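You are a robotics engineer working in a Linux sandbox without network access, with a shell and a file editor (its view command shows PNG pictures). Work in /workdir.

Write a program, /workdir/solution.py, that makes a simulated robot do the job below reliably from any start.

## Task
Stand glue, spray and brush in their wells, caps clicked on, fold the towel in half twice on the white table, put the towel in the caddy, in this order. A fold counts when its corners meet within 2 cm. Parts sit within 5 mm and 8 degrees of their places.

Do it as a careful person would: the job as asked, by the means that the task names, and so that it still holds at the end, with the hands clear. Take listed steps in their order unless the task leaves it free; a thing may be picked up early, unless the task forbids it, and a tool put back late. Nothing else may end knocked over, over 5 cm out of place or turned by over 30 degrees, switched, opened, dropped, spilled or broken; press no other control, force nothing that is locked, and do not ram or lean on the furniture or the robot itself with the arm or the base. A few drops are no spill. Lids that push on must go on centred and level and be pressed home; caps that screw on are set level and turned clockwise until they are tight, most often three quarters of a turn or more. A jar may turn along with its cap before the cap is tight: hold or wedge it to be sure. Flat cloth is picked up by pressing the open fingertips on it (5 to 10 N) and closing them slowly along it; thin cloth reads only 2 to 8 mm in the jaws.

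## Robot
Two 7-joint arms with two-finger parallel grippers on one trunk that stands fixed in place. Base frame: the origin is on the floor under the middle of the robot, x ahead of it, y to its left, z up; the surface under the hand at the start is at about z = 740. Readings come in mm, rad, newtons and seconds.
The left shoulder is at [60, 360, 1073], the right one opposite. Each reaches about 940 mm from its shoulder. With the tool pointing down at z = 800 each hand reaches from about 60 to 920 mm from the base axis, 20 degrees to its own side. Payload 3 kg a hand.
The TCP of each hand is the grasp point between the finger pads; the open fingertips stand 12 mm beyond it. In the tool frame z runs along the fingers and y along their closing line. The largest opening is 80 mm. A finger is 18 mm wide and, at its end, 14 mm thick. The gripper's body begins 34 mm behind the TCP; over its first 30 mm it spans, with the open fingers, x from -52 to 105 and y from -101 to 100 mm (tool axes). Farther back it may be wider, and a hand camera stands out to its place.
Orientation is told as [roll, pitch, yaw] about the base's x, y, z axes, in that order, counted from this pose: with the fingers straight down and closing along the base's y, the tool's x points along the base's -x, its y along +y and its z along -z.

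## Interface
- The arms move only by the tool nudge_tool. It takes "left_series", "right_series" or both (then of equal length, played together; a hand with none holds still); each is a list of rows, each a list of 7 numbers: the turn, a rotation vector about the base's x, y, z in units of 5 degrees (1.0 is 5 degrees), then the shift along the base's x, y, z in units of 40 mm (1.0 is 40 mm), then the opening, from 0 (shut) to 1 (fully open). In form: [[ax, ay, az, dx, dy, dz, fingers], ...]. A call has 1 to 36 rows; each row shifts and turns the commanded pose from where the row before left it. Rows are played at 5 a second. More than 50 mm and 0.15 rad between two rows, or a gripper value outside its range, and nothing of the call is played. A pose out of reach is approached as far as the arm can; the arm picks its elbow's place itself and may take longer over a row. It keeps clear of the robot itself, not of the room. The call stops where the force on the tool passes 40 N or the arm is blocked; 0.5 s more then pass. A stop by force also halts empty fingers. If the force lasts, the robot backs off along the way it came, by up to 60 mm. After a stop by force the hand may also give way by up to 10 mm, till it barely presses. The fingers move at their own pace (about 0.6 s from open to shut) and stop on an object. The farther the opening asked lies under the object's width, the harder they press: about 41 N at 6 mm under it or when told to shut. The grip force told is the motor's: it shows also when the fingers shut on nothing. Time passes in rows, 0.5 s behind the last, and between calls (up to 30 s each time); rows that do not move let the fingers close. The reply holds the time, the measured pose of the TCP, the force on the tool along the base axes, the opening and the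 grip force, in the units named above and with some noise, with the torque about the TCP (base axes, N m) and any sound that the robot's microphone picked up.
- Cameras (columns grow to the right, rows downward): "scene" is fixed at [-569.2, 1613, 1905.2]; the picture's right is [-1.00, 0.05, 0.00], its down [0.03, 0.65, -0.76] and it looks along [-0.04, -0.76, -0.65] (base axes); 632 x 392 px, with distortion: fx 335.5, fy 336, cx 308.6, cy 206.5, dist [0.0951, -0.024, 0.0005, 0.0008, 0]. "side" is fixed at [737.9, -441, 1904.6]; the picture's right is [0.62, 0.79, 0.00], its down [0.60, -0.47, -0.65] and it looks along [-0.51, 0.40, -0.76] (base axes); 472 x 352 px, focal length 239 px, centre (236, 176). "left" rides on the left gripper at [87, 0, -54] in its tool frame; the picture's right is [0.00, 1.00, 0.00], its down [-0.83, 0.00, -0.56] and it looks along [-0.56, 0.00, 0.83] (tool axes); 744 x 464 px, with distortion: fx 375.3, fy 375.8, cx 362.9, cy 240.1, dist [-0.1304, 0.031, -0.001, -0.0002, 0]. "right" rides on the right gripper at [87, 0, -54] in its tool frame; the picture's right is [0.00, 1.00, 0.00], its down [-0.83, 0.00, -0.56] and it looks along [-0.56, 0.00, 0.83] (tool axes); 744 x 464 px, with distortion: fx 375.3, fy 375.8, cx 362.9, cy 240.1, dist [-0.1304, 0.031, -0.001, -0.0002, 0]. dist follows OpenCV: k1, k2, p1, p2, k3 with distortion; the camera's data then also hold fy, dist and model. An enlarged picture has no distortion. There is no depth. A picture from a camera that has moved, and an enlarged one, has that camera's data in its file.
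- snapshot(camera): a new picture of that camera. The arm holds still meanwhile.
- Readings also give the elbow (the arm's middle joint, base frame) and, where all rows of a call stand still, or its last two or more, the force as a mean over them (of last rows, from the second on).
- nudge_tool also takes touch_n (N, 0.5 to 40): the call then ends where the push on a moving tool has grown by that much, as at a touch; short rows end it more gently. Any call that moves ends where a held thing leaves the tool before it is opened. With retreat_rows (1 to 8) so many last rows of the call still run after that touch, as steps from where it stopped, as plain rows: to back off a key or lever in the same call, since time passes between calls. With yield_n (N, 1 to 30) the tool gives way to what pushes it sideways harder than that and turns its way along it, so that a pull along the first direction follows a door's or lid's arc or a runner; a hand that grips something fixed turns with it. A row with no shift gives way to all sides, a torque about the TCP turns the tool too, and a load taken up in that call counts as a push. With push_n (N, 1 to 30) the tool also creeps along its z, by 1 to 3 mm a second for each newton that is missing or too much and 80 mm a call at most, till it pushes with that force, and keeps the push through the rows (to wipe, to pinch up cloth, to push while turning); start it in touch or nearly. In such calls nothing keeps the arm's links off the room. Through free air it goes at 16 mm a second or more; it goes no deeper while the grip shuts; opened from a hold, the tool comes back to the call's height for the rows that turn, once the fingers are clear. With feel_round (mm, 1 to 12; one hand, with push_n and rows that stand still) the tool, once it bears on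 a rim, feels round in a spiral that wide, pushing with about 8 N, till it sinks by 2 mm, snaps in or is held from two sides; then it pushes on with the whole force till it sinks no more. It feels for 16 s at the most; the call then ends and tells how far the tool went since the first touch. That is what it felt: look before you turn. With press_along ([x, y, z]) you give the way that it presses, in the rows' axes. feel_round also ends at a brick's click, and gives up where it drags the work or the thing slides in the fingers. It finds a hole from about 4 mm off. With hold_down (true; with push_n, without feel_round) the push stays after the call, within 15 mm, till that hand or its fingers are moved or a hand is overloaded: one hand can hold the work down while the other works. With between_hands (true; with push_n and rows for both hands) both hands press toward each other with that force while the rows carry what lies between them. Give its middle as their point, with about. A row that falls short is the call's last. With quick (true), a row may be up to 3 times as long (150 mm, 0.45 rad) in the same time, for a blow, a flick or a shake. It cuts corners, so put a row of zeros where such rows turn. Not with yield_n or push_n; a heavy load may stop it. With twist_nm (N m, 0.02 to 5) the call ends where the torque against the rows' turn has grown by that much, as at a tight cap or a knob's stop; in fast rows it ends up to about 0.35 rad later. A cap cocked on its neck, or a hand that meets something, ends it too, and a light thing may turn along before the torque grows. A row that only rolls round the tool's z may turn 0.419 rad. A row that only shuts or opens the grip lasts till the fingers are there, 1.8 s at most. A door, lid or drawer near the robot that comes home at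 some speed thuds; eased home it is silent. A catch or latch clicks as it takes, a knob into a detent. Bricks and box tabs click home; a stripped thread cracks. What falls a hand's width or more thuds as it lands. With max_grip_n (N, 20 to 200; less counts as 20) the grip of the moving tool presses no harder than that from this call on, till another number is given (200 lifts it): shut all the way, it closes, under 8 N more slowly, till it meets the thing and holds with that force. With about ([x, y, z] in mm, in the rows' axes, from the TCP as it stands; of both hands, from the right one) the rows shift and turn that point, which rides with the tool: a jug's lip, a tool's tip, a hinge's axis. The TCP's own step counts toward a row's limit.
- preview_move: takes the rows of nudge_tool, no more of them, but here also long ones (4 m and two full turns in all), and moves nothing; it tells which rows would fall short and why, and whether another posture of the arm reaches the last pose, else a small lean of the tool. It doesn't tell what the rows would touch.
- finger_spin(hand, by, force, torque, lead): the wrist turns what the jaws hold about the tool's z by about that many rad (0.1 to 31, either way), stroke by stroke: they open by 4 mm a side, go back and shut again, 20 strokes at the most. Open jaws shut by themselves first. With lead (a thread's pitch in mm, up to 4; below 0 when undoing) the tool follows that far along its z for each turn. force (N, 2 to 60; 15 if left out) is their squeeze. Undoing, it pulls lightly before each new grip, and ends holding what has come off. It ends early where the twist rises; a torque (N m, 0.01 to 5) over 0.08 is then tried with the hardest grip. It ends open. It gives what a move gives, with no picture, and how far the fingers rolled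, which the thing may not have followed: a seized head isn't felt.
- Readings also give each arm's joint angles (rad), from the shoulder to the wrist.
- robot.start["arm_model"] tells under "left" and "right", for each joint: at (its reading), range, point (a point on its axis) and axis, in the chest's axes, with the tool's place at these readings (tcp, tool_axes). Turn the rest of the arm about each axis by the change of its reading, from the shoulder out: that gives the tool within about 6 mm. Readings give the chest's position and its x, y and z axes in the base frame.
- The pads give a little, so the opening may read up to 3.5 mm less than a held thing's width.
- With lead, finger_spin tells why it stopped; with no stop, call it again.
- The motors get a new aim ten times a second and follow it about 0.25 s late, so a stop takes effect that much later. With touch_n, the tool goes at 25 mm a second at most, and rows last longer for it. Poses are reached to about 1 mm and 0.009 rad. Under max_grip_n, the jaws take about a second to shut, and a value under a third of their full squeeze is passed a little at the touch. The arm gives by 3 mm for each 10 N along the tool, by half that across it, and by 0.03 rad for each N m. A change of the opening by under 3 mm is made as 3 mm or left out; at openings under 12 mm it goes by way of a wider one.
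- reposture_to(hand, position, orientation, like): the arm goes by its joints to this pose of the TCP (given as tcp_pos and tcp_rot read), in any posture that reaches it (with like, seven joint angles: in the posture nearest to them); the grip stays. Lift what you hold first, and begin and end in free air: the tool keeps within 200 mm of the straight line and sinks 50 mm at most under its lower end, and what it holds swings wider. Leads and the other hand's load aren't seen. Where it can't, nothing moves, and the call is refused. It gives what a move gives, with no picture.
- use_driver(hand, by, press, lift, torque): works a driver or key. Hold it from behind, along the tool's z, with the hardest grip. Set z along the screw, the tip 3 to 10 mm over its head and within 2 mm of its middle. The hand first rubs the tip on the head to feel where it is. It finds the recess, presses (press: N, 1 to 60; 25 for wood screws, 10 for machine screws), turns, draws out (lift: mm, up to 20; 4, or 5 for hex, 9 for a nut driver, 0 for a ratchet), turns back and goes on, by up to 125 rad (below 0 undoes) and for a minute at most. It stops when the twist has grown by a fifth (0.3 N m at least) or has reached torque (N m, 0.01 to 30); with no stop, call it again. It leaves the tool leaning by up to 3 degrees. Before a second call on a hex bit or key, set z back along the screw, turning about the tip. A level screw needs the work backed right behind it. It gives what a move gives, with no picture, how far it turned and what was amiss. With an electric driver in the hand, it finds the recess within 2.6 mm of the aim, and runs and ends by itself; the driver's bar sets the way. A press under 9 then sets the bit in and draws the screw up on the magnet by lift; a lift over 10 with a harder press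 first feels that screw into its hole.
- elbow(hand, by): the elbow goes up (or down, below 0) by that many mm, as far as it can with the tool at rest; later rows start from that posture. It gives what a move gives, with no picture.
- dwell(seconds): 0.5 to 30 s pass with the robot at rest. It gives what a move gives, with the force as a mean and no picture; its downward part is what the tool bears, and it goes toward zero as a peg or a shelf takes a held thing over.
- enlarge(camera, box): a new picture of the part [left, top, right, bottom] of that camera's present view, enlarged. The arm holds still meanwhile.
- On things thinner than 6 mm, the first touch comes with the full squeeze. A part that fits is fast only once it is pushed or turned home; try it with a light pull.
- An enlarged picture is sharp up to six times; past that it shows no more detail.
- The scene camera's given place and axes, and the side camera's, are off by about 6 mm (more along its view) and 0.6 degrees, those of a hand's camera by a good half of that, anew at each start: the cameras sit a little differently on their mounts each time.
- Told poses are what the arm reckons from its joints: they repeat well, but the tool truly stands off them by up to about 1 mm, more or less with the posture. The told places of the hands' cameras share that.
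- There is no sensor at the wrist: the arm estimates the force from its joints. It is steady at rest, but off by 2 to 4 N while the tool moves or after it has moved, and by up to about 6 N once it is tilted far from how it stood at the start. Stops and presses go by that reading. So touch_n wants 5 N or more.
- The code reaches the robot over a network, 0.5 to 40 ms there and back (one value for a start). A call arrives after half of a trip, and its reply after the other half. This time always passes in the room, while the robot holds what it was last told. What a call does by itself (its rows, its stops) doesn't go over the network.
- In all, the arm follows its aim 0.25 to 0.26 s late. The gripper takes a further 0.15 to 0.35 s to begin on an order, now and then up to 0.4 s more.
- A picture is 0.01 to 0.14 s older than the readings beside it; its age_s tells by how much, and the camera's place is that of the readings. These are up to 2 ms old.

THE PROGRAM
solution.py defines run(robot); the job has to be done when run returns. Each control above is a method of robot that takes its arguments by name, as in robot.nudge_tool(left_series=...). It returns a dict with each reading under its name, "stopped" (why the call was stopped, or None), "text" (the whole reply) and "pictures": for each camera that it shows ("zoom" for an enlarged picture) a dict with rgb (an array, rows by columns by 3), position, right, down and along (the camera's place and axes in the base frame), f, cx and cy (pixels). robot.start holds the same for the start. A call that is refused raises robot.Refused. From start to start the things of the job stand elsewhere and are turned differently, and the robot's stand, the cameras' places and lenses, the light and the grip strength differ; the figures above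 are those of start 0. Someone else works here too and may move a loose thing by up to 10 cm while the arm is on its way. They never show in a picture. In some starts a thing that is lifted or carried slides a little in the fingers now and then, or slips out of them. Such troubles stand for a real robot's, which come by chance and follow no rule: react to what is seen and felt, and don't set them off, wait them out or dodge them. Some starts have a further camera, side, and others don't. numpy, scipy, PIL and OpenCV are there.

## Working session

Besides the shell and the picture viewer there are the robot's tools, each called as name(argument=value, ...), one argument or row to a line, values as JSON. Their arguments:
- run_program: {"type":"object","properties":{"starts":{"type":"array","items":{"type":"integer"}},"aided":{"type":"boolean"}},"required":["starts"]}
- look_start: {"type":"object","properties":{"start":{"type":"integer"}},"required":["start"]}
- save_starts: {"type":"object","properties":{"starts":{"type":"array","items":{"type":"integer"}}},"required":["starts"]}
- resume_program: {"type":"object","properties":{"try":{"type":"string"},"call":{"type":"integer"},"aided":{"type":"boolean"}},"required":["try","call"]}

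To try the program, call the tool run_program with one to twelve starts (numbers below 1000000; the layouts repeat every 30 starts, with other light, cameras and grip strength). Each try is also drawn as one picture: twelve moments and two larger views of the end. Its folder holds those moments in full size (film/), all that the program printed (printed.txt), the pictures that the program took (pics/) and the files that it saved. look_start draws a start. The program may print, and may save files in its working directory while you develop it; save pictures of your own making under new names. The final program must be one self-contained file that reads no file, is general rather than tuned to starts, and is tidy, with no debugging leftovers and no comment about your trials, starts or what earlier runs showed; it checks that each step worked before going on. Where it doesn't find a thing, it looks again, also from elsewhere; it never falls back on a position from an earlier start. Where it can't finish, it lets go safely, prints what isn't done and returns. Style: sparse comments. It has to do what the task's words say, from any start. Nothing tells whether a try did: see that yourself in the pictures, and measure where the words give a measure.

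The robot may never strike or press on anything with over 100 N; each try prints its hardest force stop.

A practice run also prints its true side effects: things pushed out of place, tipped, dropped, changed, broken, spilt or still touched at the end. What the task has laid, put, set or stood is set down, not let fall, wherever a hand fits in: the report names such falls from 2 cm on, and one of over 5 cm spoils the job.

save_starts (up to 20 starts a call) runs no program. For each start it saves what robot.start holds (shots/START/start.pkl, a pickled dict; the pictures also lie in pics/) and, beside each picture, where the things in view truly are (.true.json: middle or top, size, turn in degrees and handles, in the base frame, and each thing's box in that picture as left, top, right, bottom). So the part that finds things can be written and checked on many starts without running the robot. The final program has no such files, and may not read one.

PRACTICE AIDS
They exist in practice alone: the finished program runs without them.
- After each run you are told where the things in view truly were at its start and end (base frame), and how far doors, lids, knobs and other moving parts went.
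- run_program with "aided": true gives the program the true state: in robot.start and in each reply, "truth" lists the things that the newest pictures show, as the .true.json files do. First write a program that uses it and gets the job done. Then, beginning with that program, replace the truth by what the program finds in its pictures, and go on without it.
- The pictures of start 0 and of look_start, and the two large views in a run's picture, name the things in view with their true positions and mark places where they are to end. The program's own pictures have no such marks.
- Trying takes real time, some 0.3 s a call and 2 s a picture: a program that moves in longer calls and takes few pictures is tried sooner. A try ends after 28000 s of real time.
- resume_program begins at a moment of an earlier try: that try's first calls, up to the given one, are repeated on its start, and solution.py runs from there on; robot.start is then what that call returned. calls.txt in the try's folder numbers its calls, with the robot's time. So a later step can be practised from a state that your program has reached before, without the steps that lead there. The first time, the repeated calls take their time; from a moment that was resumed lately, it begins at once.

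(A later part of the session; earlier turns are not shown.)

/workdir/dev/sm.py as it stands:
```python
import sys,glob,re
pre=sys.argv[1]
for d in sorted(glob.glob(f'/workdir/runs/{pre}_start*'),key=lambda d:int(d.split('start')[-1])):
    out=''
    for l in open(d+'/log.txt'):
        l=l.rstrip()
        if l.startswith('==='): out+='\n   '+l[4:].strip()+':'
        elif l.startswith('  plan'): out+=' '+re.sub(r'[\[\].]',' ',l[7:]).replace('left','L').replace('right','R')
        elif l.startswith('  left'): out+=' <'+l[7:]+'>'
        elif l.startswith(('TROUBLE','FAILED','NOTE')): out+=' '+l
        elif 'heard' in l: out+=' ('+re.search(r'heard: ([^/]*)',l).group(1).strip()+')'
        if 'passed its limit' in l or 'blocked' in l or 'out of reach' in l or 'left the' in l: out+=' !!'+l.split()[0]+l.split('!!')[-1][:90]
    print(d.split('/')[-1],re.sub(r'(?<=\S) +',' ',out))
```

run_program(
  starts=[1,2,3,5,6,7,8,10,11,12,13,14],
)

```text
start 1: the program ran to its end; ended at 145 s after 135 calls; force stops 0; side effects: none; picture: runs/018_start1/film.png
truly, at the start (base frame, mm): glue stick middle [380.0, 237.0, 786.0], turned 127.0 degrees; bed spray middle [453.0, 139.0, 792.0], turned 127.0 degrees; nozzle brush middle [512.0, 257.0, 752.0], turned -143.0 degrees; glue cap middle [501.0, 175.0, 757.0], turned 127.0 degrees; spray cap middle [428.0, 273.0, 760.0], turned 127.0 degrees; towel middle [453.0, -236.0, 766.0], its own corners [[401.0, -241.0, 749.0], [463.0, -329.0, 748.0], [393.0, -293.0, 767.0], [478.0, -121.0, 741.0]], 20% lying open; white table top [646.0, -233.0, 740.0], turned -90.0 degrees; caddy top [461.0, 220.0, 744.0], turned 127.0 degrees; fan carrier middle [636.0, 589.0, 764.0], turned 0.0 degrees; caddy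 middle [437.0, 202.0, 756.0], turned 127.0 degrees
truly, at the end (base frame, mm): glue stick middle [388.0, 78.0, 786.0], turned 122.0 degrees; bed spray middle [345.0, 135.0, 792.0], turned 117.0 degrees; nozzle brush middle [305.0, 191.0, 795.0], turned -55.0 degrees; glue cap middle [388.0, 78.0, 822.0], turned 125.0 degrees; spray cap middle [345.0, 135.0, 830.0], turned 117.0 degrees; towel middle [453.0, -236.0, 766.0], its own corners [[401.0, -241.0, 749.0], [463.0, -329.0, 748.0], [393.0, -293.0, 767.0], [478.0, -121.0, 741.0]], 20% lying open; white table top [646.0, -233.0, 740.0], turned -90.0 degrees; caddy top [461.0, 220.0, 744.0], turned 127.0 degrees; caddy middle [437.0, 202.0, 756.0], turned 127.0 degrees; folded teal t-shirt middle [461.0, -691.0, 771.0], turned -89.0 degrees; folded teal t-shirt middle [470.0, -687.0, 750.0], turned -91.0 degrees

start 2: the program ran to its end; ended at 105 s after 98 calls; force stops 0; side effects: none; picture: runs/018_start2/film.png
truly, at the start (base frame, mm): glue stick middle [455.0, 82.0, 786.0], turned -133.0 degrees; bed spray middle [538.0, 171.0, 792.0], turned -133.0 degrees; nozzle brush middle [412.0, 208.0, 752.0], turned -43.0 degrees; glue cap middle [495.0, 212.0, 757.0], turned -133.0 degrees; spray cap middle [411.0, 123.0, 760.0], turned -133.0 degrees; towel middle [454.0, -276.0, 763.0], its own corners [[396.0, -277.0, 752.0], [459.0, -368.0, 749.0], [410.0, -301.0, 795.0], [470.0, -143.0, 741.0]], 25% lying open; white table top [646.0, -333.0, 740.0], turned -90.0 degrees; caddy top [457.0, 165.0, 744.0], turned -133.0 degrees; caddy middle [479.0, 144.0, 756.0], turned -133.0 degrees; fan carrier middle [636.0, 489.0, 764.0], turned 0.0 degrees; winder leaflet middle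 [935.0, -443.0, 873.0], turned -90.0 degrees; box leaflet middle [935.0, 7.0, 873.0], turned -90.0 degrees
truly, at the end (base frame, mm): glue stick middle [609.0, 117.0, 786.0], turned -137.0 degrees; bed spray middle [562.0, 67.0, 792.0], turned -142.0 degrees; nozzle brush middle [412.0, 208.0, 752.0], turned -43.0 degrees; glue cap middle [495.0, 212.0, 757.0], turned -133.0 degrees; spray cap middle [411.0, 123.0, 760.0], turned -133.0 degrees; towel middle [454.0, -276.0, 763.0], its own corners [[396.0, -277.0, 752.0], [459.0, -368.0, 749.0], [410.0, -301.0, 795.0], [470.0, -143.0, 741.0]], 25% lying open; white table top [646.0, -333.0, 740.0], turned -90.0 degrees; caddy top [457.0, 165.0, 744.0], turned -133.0 degrees; caddy middle [479.0, 144.0, 756.0], turned -133.0 degrees; folded teal t-shirt middle [461.0, -791.0, 771.0], turned -89.0 degrees; folded teal t-shirt middle [470.0, -787.0, 750.0], turned -91.0 degrees; fan carrier middle [636.0, 489.0, 764.0], turned 0.0 degrees
FAILED the brush could not be put in place

start 3: the program ran to its end; ended at 168 s after 139 calls; force stops 0; side effects: none; picture: runs/018_start3/film.png
truly, at the start (base frame, mm): glue stick middle [478.0, 104.0, 786.0], turned 8.0 degrees; bed spray middle [357.0, 88.0, 792.0], turned 8.0 degrees; nozzle brush middle [432.0, -21.0, 752.0], turned 98.0 degrees; spray cap middle [486.0, 45.0, 760.0], turned 8.0 degrees; towel middle [467.0, -154.0, 767.0], its own corners [[417.0, -163.0, 741.0], [473.0, -250.0, 748.0], [400.0, -206.0, 777.0], [476.0, -37.0, 745.0]], 20% lying open; white table top [646.0, -233.0, 740.0], turned -90.0 degrees; caddy top [424.0, 41.0, 744.0], turned 8.0 degrees; caddy middle [420.0, 71.0, 756.0], turned 8.0 degrees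; fan carrier middle [636.0, 589.0, 764.0], turned 0.0 degrees
truly, at the end (base frame, mm): glue stick middle [335.0, 176.0, 786.0], turned 5.0 degrees; bed spray middle [404.0, 186.0, 792.0], turned 23.0 degrees; nozzle brush middle [474.0, 195.0, 795.0], turned -78.0 degrees; glue cap middle [335.0, 176.0, 822.0], turned -8.0 degrees; spray cap middle [404.0, 186.0, 830.0], turned -14.0 degrees; towel middle [467.0, -153.0, 767.0], its own corners [[417.0, -163.0, 741.0], [473.0, -250.0, 748.0], [400.0, -206.0, 777.0], [477.0, -35.0, 745.0]], 19% lying open; white table top [646.0, -233.0, 740.0], turned -90.0 degrees; caddy top [424.0, 43.0, 744.0], turned 8.0 degrees; caddy middle [420.0, 73.0, 756.0], turned 8.0 degrees; folded teal t-shirt middle [461.0, -691.0, 771.0], turned -89.0 degrees; folded teal t-shirt middle [470.0, -687.0, 750.0], turned -91.0 degrees

start 5: the program ran to its end; ended at 117 s after 108 calls; force stops 0; side effects: none; picture: runs/018_start5/film.png
truly, at the start (base frame, mm): glue stick middle [456.0, 385.0, 786.0], turned 141.0 degrees; bed spray middle [551.0, 309.0, 792.0], turned 141.0 degrees; nozzle brush middle [578.0, 438.0, 752.0], turned -129.0 degrees; glue cap middle [589.0, 356.0, 757.0], turned 141.0 degrees; spray cap middle [493.0, 432.0, 760.0], turned 141.0 degrees; towel middle [531.0, -126.0, 766.0], its own corners [[486.0, -145.0, 741.0], [560.0, -223.0, 745.0], [467.0, -179.0, 744.0], [519.0, -8.0, 741.0]], 19% lying open; white table top [696.0, -183.0, 740.0], turned -90.0 degrees; caddy top [539.0, 390.0, 744.0], turned 141.0 degrees; caddy middle [520.0, 366.0, 756.0], turned 141.0 degrees; fan carrier middle [686.0, 639.0, 764.0], turned 0.0 degrees
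truly, at the end (base frame, mm): glue stick middle [504.0, 234.0, 786.0], turned 167.0 degrees; bed spray middle [449.0, 278.0, 792.0], turned 135.0 degrees; nozzle brush middle [396.0, 322.0, 795.0], turned -26.0 degrees; glue cap middle [589.0, 356.0, 757.0], turned 141.0 degrees; spray cap middle [493.0, 432.0, 760.0], turned 141.0 degrees; towel middle [531.0, -126.0, 766.0], its own corners [[486.0, -145.0, 741.0], [560.0, -223.0, 745.0], [467.0, -179.0, 744.0], [519.0, -8.0, 741.0]], 19% lying open; white table top [696.0, -183.0, 740.0], turned -90.0 degrees; caddy top [539.0, 390.0, 744.0], turned 141.0 degrees; folded teal t-shirt middle [511.0, -641.0, 771.0], turned -89.0 degrees; folded teal t-shirt middle [520.0, -637.0, 750.0], turned -91.0 degrees
FAILED the caddy was not found

start 6: the program ran to its end; ended at 125 s after 106 calls; force stops 0; side effects: none; picture: runs/018_start6/film.png
truly, at the start (base frame, mm): glue stick middle [499.0, 169.0, 786.0], turned 84.0 degrees; bed spray middle [487.0, 48.0, 792.0], turned 84.0 degrees; nozzle brush middle [610.0, 95.0, 752.0], turned 174.0 degrees; glue cap middle [547.0, 42.0, 757.0], turned 84.0 degrees; spray cap middle [559.0, 163.0, 760.0], turned 84.0 degrees; towel middle [477.0, -239.0, 763.0], its own corners [[431.0, -235.0, 741.0], [445.0, -327.0, 760.0], [438.0, -352.0, 768.0], [549.0, -146.0, 741.0]], 23% lying open; white table top [696.0, -283.0, 740.0], turned -90.0 degrees; caddy top [548.0, 102.0, 744.0], turned 84.0 degrees; caddy middle [518.0, 105.0, 756.0], turned 84.0 degrees; fan carrier middle [686.0, 539.0, 764.0], turned 0.0 degrees
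truly, at the end (base frame, mm): glue stick middle [398.0, 47.0, 786.0], turned 80.0 degrees; bed spray middle [406.0, 116.0, 792.0], turned 85.0 degrees; nozzle brush middle [164.0, 99.0, 54.0], turned -117.0 degrees; glue cap middle [547.0, 42.0, 757.0], turned 84.0 degrees; spray cap middle [559.0, 163.0, 760.0], turned 84.0 degrees; towel middle [477.0, -239.0, 763.0], its own corners [[431.0, -235.0, 741.0], [445.0, -327.0, 760.0], [438.0, -352.0, 768.0], [549.0, -146.0, 741.0]], 23% lying open; white table top [696.0, -283.0, 740.0], turned -90.0 degrees; caddy top [548.0, 102.0, 744.0], turned 84.0 degrees; caddy middle [518.0, 105.0, 756.0], turned 84.0 degrees; folded teal t-shirt middle [511.0, -741.0, 771.0], turned -89.0 degrees; folded teal t-shirt middle [519.0, -737.0, 750.0], turned -91.0 degrees
FAILED the brush could not be put in place

start 7: the program ran to its end; ended at 128 s after 106 calls; force stops 0; side effects: none; picture: runs/018_start7/film.png
truly, at the start (base frame, mm): glue stick middle [396.0, 247.0, 786.0], turned 165.0 degrees; bed spray middle [513.0, 215.0, 792.0], turned 165.0 degrees; nozzle brush middle [487.0, 345.0, 752.0], turned -105.0 degrees; glue cap middle [529.0, 273.0, 757.0], turned 165.0 degrees; spray cap middle [411.0, 305.0, 760.0], turned 165.0 degrees; towel middle [466.0, -181.0, 764.0], its own corners [[390.0, -194.0, 743.0], [476.0, -263.0, 741.0], [424.0, -212.0, 795.0], [479.0, -82.0, 741.0]], 23% lying open; white table top [646.0, -183.0, 740.0], turned -90.0 degrees; caddy top [470.0, 284.0, 744.0], turned 165.0 degrees; caddy middle [462.0, 255.0, 756.0], turned 165.0 degrees
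truly, at the end (base frame, mm): glue stick middle [501.0, 126.0, 786.0], turned 156.0 degrees; bed spray middle [433.0, 145.0, 792.0], turned 153.0 degrees; nozzle brush middle [421.0, 219.0, 752.0], turned 68.0 degrees; glue cap middle [529.0, 273.0, 757.0], turned 165.0 degrees; spray cap middle [412.0, 304.0, 760.0], turned 165.0 degrees; towel middle [466.0, -181.0, 764.0], its own corners [[390.0, -194.0, 743.0], [476.0, -263.0, 741.0], [424.0, -212.0, 795.0], [479.0, -82.0, 741.0]], 23% lying open; white table top [646.0, -183.0, 740.0], turned -90.0 degrees; caddy top [470.0, 283.0, 744.0], turned 165.0 degrees; caddy middle [462.0, 255.0, 756.0], turned 165.0 degrees; folded teal t-shirt middle [461.0, -641.0, 771.0], turned -89.0 degrees; folded teal t-shirt middle [469.0, -637.0, 750.0], turned -91.0 degrees
FAILED the brush could not be put in place

start 8: the program ran to its end; ended at 87 s after 173 calls; force stops 0; side effects: none; picture: runs/018_start8/film.png
truly, at the start (base frame, mm): glue stick middle [691.0, 80.0, 786.0], turned 1.0 degrees; bed spray middle [569.0, 79.0, 792.0], turned 1.0 degrees; nozzle brush middle [629.0, -39.0, 752.0], turned 91.0 degrees; glue cap middle [569.0, 19.0, 757.0], turned 1.0 degrees; spray cap middle [691.0, 20.0, 760.0], turned 1.0 degrees; towel middle [586.0, -267.0, 765.0], its own corners [[542.0, -280.0, 743.0], [613.0, -358.0, 742.0], [523.0, -287.0, 752.0], [606.0, -137.0, 741.0]], 20% lying open; white table top [746.0, -283.0, 740.0], turned -90.0 degrees; caddy top [629.0, 24.0, 744.0], turned 1.0 degrees; caddy middle [629.0, 54.0, 756.0], turned 1.0 degrees; fan carrier middle [736.0, 539.0, 764.0], turned 0.0 degrees
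truly, at the end (base frame, mm): glue stick middle [558.0, 167.0, 786.0], turned 3.0 degrees; bed spray middle [628.0, 167.0, 792.0], turned 11.0 degrees; nozzle brush middle [629.0, -39.0, 752.0], turned 91.0 degrees; glue cap middle [569.0, 19.0, 757.0], turned 1.0 degrees; spray cap middle [691.0, 20.0, 760.0], turned 1.0 degrees; towel middle [586.0, -267.0, 765.0], its own corners [[542.0, -280.0, 743.0], [613.0, -358.0, 742.0], [523.0, -287.0, 752.0], [606.0, -137.0, 741.0]], 20% lying open; white table top [746.0, -283.0, 740.0], turned -90.0 degrees; caddy top [629.0, 24.0, 744.0], turned 1.0 degrees; caddy middle [629.0, 54.0, 756.0], turned 1.0 degrees; folded teal t-shirt middle [561.0, -741.0, 771.0], turned -89.0 degrees; folded teal t-shirt middle [570.0, -737.0, 750.0], turned -91.0 degrees
FAILED the brush could not be put in place

start 10: the program ran to its end; ended at 151 s after 137 calls; force stops 0; side effects: none; picture: runs/018_start10/film.png
truly, at the start (base frame, mm): glue stick middle [441.0, 255.0, 786.0], turned 174.0 degrees; bed spray middle [563.0, 242.0, 792.0], turned 174.0 degrees; nozzle brush middle [517.0, 366.0, 752.0], turned -96.0 degrees; glue cap middle [569.0, 301.0, 757.0], turned 174.0 degrees; spray cap middle [448.0, 315.0, 760.0], turned 174.0 degrees; towel middle [415.0, -184.0, 766.0], its own corners [[367.0, -192.0, 743.0], [422.0, -284.0, 741.0], [340.0, -222.0, 761.0], [466.0, -83.0, 741.0]], 18% lying open; white table top [646.0, -183.0, 740.0], turned -90.0 degrees; caddy top [509.0, 303.0, 744.0], turned 174.0 degrees; fan carrier middle [636.0, 639.0, 764.0], turned 0.0 degrees; caddy middle [506.0, 273.0, 756.0], turned 174.0 degrees
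truly, at the end (base frame, mm): glue stick middle [563.0, 153.0, 786.0], turned 167.0 degrees; bed spray middle [494.0, 160.0, 792.0], turned 162.0 degrees; nozzle brush middle [422.0, 170.0, 795.0], turned 162.0 degrees; glue cap middle [563.0, 153.0, 822.0], turned 172.0 degrees; spray cap middle [494.0, 160.0, 830.0], turned 169.0 degrees; towel middle [415.0, -184.0, 766.0], its own corners [[367.0, -192.0, 743.0], [422.0, -284.0, 741.0], [340.0, -222.0, 761.0], [466.0, -83.0, 741.0]], 18% lying open; white table top [646.0, -183.0, 740.0], turned -90.0 degrees; caddy top [509.0, 303.0, 744.0], turned 174.0 degrees; caddy middle [506.0, 273.0, 756.0], turned 174.0 degrees; folded teal t-shirt middle [461.0, -641.0, 771.0], turned -89.0 degrees; folded teal t-shirt middle [470.0, -637.0, 750.0], turned -91.0 degrees; fan carrier middle [636.0, 639.0, 764.0], turned 0.0 degrees

start 11: the program ran to its end; ended at 131 s after 120 calls; force stops 0; side effects: none; picture: runs/018_start11/film.png
truly, at the start (base frame, mm): glue stick middle [541.0, 218.0, 786.0], turned -14.0 degrees; bed spray middle [423.0, 247.0, 792.0], turned -14.0 degrees; nozzle brush middle [452.0, 118.0, 752.0], turned 76.0 degrees; spray cap middle [527.0, 160.0, 760.0], turned -14.0 degrees; towel middle [515.0, -121.0, 764.0], its own corners [[472.0, -137.0, 741.0], [511.0, -221.0, 761.0], [498.0, -126.0, 786.0], [546.0, -33.0, 741.0]], 22% lying open; white table top [696.0, -133.0, 740.0], turned -90.0 degrees; caddy top [468.0, 179.0, 744.0], turned -14.0 degrees; caddy middle [475.0, 208.0, 756.0], turned -14.0 degrees; winder leaflet middle [985.0, -243.0, 873.0], turned -90.0 degrees
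truly, at the end (base frame, mm): glue stick middle [433.0, 334.0, 786.0], turned -16.0 degrees; bed spray middle [502.0, 318.0, 792.0], turned 2.0 degrees; nozzle brush middle [642.0, 276.0, 748.0], turned -6.0 degrees; glue cap middle [408.0, 188.0, 757.0], turned -14.0 degrees; spray cap middle [527.0, 159.0, 760.0], turned -14.0 degrees; towel middle [515.0, -121.0, 764.0], its own corners [[472.0, -137.0, 741.0], [511.0, -221.0, 761.0], [498.0, -126.0, 786.0], [546.0, -33.0, 741.0]], 22% lying open; white table top [696.0, -133.0, 740.0], turned -90.0 degrees; caddy top [468.0, 179.0, 744.0], turned -14.0 degrees; caddy middle [475.0, 208.0, 756.0], turned -14.0 degrees; folded teal t-shirt middle [511.0, -591.0, 771.0], turned -89.0 degrees; folded teal t-shirt middle [520.0, -587.0, 750.0], turned -91.0 degrees
FAILED the brush could not be put in place

start 12: the program ran to its end; ended at 169 s after 139 calls; force stops 0; side effects: none; picture: runs/018_start12/film.png
truly, at the start (base frame, mm): glue stick middle [477.0, 154.0, 786.0], turned -128.0 degrees; bed spray middle [551.0, 250.0, 792.0], turned -128.0 degrees; nozzle brush middle [422.0, 275.0, 752.0], turned -38.0 degrees; glue cap middle [504.0, 287.0, 757.0], turned -128.0 degrees; spray cap middle [429.0, 190.0, 760.0], turned -128.0 degrees; towel middle [514.0, -253.0, 767.0], its own corners [[471.0, -273.0, 744.0], [550.0, -341.0, 757.0], [459.0, -308.0, 757.0], [521.0, -135.0, 741.0]], 19% lying open; white table top [696.0, -283.0, 740.0], turned -90.0 degrees; caddy top [471.0, 236.0, 744.0], turned -128.0 degrees; caddy middle [495.0, 218.0, 756.0], turned -128.0 degrees; box leaflet middle [985.0, 57.0, 873.0], turned -90.0 degrees; winder leaflet middle [985.0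, -393.0, 873.0], turned -90.0 degrees
truly, at the end (base frame, mm): glue stick middle [627.0, 205.0, 786.0], turned -132.0 degrees; bed spray middle [585.0, 150.0, 792.0], turned -152.0 degrees; nozzle brush middle [542.0, 93.0, 795.0], turned 175.0 degrees; glue cap middle [627.0, 205.0, 822.0], turned -162.0 degrees; spray cap middle [585.0, 150.0, 830.0], turned -124.0 degrees; towel middle [514.0, -253.0, 767.0], its own corners [[471.0, -273.0, 744.0], [550.0, -341.0, 757.0], [459.0, -308.0, 757.0], [521.0, -135.0, 741.0]], 19% lying open; white table top [696.0, -283.0, 740.0], turned -90.0 degrees; caddy top [472.0, 236.0, 744.0], turned -128.0 degrees; caddy middle [495.0, 218.0, 756.0], turned -128.0 degrees; folded teal t-shirt middle [511.0, -741.0, 771.0], turned -89.0 degrees; folded teal t-shirt middle [519.0, -737.0, 750.0], turned -91.0 degrees; fan carrier middle [686.0, 539.0, 764.0], turned 0.0 degrees

start 13: the program ran to its end; ended at 172 s after 140 calls; force stops 0; side effects: none; picture: runs/018_start13/film.png
truly, at the start (base frame, mm): glue stick middle [467.0, 252.0, 786.0], turned -21.0 degrees; bed spray middle [353.0, 296.0, 792.0], turned -21.0 degrees; nozzle brush middle [366.0, 164.0, 752.0], turned 69.0 degrees; glue cap middle [331.0, 240.0, 757.0], turned -21.0 degrees; spray cap middle [445.0, 196.0, 760.0], turned -21.0 degrees; towel middle [480.0, -170.0, 768.0], its own corners [[430.0, -198.0, 741.0], [503.0, -256.0, 760.0], [416.0, -216.0, 782.0], [475.0, -48.0, 741.0]], 18% lying open; white table top [646.0, -134.0, 740.0], turned -90.0 degrees; caddy top [389.0, 223.0, 744.0], turned -21.0 degrees; caddy middle [400.0, 251.0, 756.0], turned -21.0 degrees
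truly, at the end (base frame, mm): glue stick middle [375.0, 381.0, 786.0], turned -32.0 degrees; bed spray middle [441.0, 356.0, 792.0], turned -9.0 degrees; nozzle brush middle [506.0, 333.0, 795.0], turned -23.0 degrees; glue cap middle [375.0, 381.0, 822.0], turned -8.0 degrees; spray cap middle [441.0, 356.0, 830.0], turned -13.0 degrees; towel middle [480.0, -170.0, 768.0], its own corners [[430.0, -198.0, 741.0], [503.0, -256.0, 760.0], [416.0, -216.0, 782.0], [475.0, -48.0, 741.0]], 18% lying open; white table top [646.0, -134.0, 740.0], turned -90.0 degrees; caddy top [389.0, 223.0, 744.0], turned -21.0 degrees; caddy middle [400.0, 251.0, 756.0], turned -21.0 degrees; folded teal t-shirt middle [461.0, -591.0, 771.0], turned -89.0 degrees; folded teal t-shirt middle [469.0, -587.0, 750.0], turned -91.0 degrees

start 14: the program ran to its end; ended at 187 s after 177 calls; force stops 0; side effects: none; picture: runs/018_start14/film.png
truly, at the start (base frame, mm): glue stick middle [600.0, 228.0, 786.0], turned 69.0 degrees; bed spray middle [556.0, 114.0, 792.0], turned 69.0 degrees; nozzle brush middle [688.0, 127.0, 752.0], turned 159.0 degrees; glue cap middle [612.0, 93.0, 757.0], turned 69.0 degrees; spray cap middle [656.0, 206.0, 760.0], turned 69.0 degrees; towel middle [466.0, -280.0, 767.0], its own corners [[411.0, -286.0, 742.0], [461.0, -381.0, 743.0], [428.0, -291.0, 805.0], [494.0, -153.0, 741.0]], 22% lying open; white table top [646.0, -233.0, 740.0], turned -90.0 degrees; caddy top [629.0, 150.0, 744.0], turned 69.0 degrees; caddy middle [601.0, 161.0, 756.0], turned 69.0 degrees; winder leaflet middle [935.0, -343.0, 873.0], turned -90.0 degrees; fan carrier middle [636.0, 589.0, 764.0], turned 0.0 degrees; box leaflet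 middle [935.0, 107.0, 873.0], turned -90.0 degrees
truly, at the end (base frame, mm): glue stick middle [471.0, 137.0, 786.0], turned 68.0 degrees; bed spray middle [495.0, 202.0, 792.0], turned 68.0 degrees; nozzle brush middle [521.0, 267.0, 795.0], turned -31.0 degrees; spray cap middle [495.0, 202.0, 830.0], turned 78.0 degrees; towel middle [466.0, -280.0, 767.0], its own corners [[411.0, -286.0, 742.0], [461.0, -381.0, 743.0], [428.0, -291.0, 805.0], [494.0, -153.0, 741.0]], 22% lying open; white table top [646.0, -233.0, 740.0], turned -90.0 degrees; caddy top [629.0, 150.0, 744.0], turned 69.0 degrees; folded teal t-shirt middle [461.0, -691.0, 771.0], turned -89.0 degrees; folded teal t-shirt middle [470.0, -687.0, 750.0], turned -91.0 degrees
FAILED the caddy was not found
```

```bash
cd /workdir; python3 dev/sm.py 018
```

```text
018_start1 
   glue: L -86 0 0 -91 0 0 <-0.1>
   spray: L -49 0 0 -58 0 0 <-0.1>
   brush: L -52 -15 -0 35 75 -0 NOTE slid [-1. -1. 3.] 1 <2.3>
   glue cap: L -58 0 0 -61 0 0 <0.3> (snap) <-1.0>
   spray cap: L -48 0 0 -58 0 0 (snap) <0.8>
018_start2 
   glue: L -70 0 0 -74 0 0 NOTE slid [-1. 2. 3.] 2 <2.9>
   spray: L -72 0 0 -80 0 0 <0.0>
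   brush: L 47 -15 -0 -102 75 0 TROUBLE the brush is no longer where it was seen
   brush: L 47 -15 -0 -102 75 0 TROUBLE the brush is no longer where it was seen
   brush: L 47 -15 -0 -102 75 0 TROUBLE the brush is no longer where it was seen FAILED the brush could not be put in place
018_start3 
   glue: L -51 0 0 -54 0 0 <-0.4>
   spray: L -62 0 0 -47 0 0 <0.2>
   brush: L -172 -15 0 48 75 -0 NOTE slid [-4. -4. 4.] 5 <30.9> <F 18.3>
   glue cap: L -37 0 0 -54 0 0 <0.5> (snap) <-0.8>
   spray cap: L -26 0 0 -47 0 0 <0.7> (snap) <-0.6>
018_start5 
   glue: L -16 0 0 9 0 0 <0.4>
   spray: L -26 0 0 -32 0 0 <0.0>
   brush: L -38 -15 0 63 75 0 <0.1> FAILED the caddy was not found
018_start6 
   glue: L -43 0 0 -48 0 0 <0.0>
   spray: L -56 0 0 -55 0 0 <-0.3>
   brush: L -95 -15 0 44 75 0 NOTE slid [-3. -3. 1.] 3 <30.3> <F 30.1> (thud) (thud)
   brush: TROUBLE the brush was not found
   brush: TROUBLE the brush was not found FAILED the brush could not be put in place
018_start7 
   glue: L -39 0 0 -48 0 0 <0.6>
   spray: L -38 0 0 -50 0 0 <0.2>
   brush: L -15 -15 0 -113 75 0 NOTE slid [2. 6. 3.] 5 <30.4> <F 30.2>
   brush: TROUBLE no way to take the brush to its place
   brush: TROUBLE no way to take the brush to its place FAILED the brush could not be put in place
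018_start8 
   glue: L -44 0 0 -41 0 0 <-0.1>
   spray: L -49 0 0 -39 0 0 <-0.1>
   brush: TROUBLE no way to take the brush to its place
   brush: TROUBLE no way to take the brush to its place
   brush: TROUBLE no way to take the brush to its place FAILED the brush could not be put in place
018_start10 
   glue: L -35 0 0 -42 0 0 <-0.1>
   spray: L -33 0 0 -44 0 0 <0.1>
   brush: L -8 -15 -0 -108 75 0 <25.8> <F -2.2>
   glue cap: L -42 0 0 -42 0 0 <0.5> (snap) <-0.8>
   spray cap: L -41 0 0 -45 0 0 NOTE slid [-1. 2. 2.] 2 (snap) <2.0>
018_start11 
   glue: L -52 0 0 -54 0 0 NOTE slid [-1. 2. 3.] 0 <29.5> <F 3.1>
   spray: L -37 0 0 -25 0 0 !!#41 stopped in row 5 (left hand): the held thing left the tool; the commanded pose is now the TROUBLE the left hand was stopped on its way: stopped in row 5 (left hand): the held thing left the tool; the commanded pose is now the measured one !!TROUBLETROUBLE the left hand was stopped on its way: stopped in row 5 (left hand): the held thing
   spray: L -37 0 0 -25 0 0 NOTE slid [-2. 1. 3.] 0 <2.9>
   brush: L -195 -15 0 63 75 0 TROUBLE the brush slipped out
   brush: TROUBLE no way to take the brush to its place
   brush: TROUBLE no way to take the brush to its place FAILED the brush could not be put in place
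018_start12 
   glue: L -62 0 0 -66 0 0 <0.4>
   spray: L -48 0 0 -72 0 0 <0.0>
   brush: L 52 -15 0 -94 75 0 <27.3> NOTE slid [1. 5. 4.] 4 <F 3.1>
   glue cap: L 0 0 0 -36 0 0 <12.8> (snap) <F -0.1>
   spray cap: L -90 0 0 -87 0 0 <0.4> (snap) <-0.7>
018_start13 
   glue: L -50 0 0 -61 0 0 <0.1>
   spray: L -32 0 0 -21 0 0 <0.1>
   brush: L -200 -15 0 66 75 -0 NOTE slid [-2. -3. 3.] 2 <29.3> <F 2.4>
   glue cap: L -44 0 0 -31 0 0 (snap) <0.2>
   spray cap: L -43 0 0 -35 0 0 NOTE slid [ 1. -0. -2.] 5 <7.2> NOTE slid [ 3. -2. -2.] 1 <-3.0> (snap) <-4.8>
018_start14 
   glue: L -49 0 0 -49 0 0 <0.1>
   spray: L -46 0 0 -55 0 0 !!#39 stopped in row 4 (left hand): the held thing left the tool; the commanded pose is now the TROUBLE the left hand was stopped on its way: stopped in row 4 (left hand): the held thing left the tool; the commanded pose is now the measured one !!TROUBLETROUBLE the left hand was stopped on its way: stopped in row 4 (left hand): the held thing
   spray: L -46 0 0 -55 0 0 <0.0>
   brush: L -110 -15 0 59 75 -0 <28.9> NOTE slid [-3. -5. 3.] 4 <F 4.6>
   glue cap: L -61 0 0 -49 0 0 <0.3> <-0.2> (snap) <-2.9>
   spray cap: L -79 0 0 -70 0 0 (snap) <0.0> FAILED the caddy was not found
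```

```bash
cd /workdir; ls; ls src dev runs | head -120; wc -l src/*.py dev/*.py
```

```text
dev
pics
runs
shots
solution.py
src
start0
view
dev:
base0.py
cal0.py
dbg.py
e1.py
e10.py
e11.py
e12.py
e13.py
e2.py
e3.py
e4.py
e5.py
e6.py
e7.py
e8.py
e9.py
fit0.py
fit1.py
fit2.py
fit3.py
last.sh
lg.sh
lib.py
mk.sh
mont.py
rect.py
sm.py
t1.py
tops.py
truth0.py

runs:
003_start0
004_start0
005_start0
006_start0
007_start0
008_start0
009_start1
009_start2
009_start6
009_start7
010_start7
011_start0
011_start1
011_start12
011_start15
011_start2
011_start5
011_start7
011_start9
012_start0
013_start0
014_start0
015_start0
016_start0
017_start0
017_start1
017_start2
017_start4
017_start5
017_start9
018_start1
018_start10
018_start11
018_start12
018_start13
018_start14
018_start2
018_start3
018_start5
018_start6
018_start7
018_start8

src:
a_base.py
b_view.py
c_things.py
d_stow.py
  227 src/a_base.py
  120 src/b_view.py
  319 src/c_things.py
  354 src/d_stow.py
   35 dev/base0.py
   56 dev/cal0.py
   50 dev/dbg.py
   14 dev/e1.py
    7 dev/e10.py
   21 dev/e11.py
   18 dev/e12.py
    4 dev/e13.py
   23 dev/e2.py
   20 dev/e3.py
   21 dev/e4.py
   22 dev/e5.py
   53 dev/e6.py
   16 dev/e7.py
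  147 dev/e8.py
   28 dev/e9.py
   61 dev/fit0.py
   24 dev/fit1.py
   31 dev/fit2.py
   60 dev/fit3.py
   28 dev/lib.py
   15 dev/mont.py
   13 dev/rect.py
   13 dev/sm.py
   15 dev/t1.py
   14 dev/tops.py
   14 dev/truth0.py
 1843 total
```

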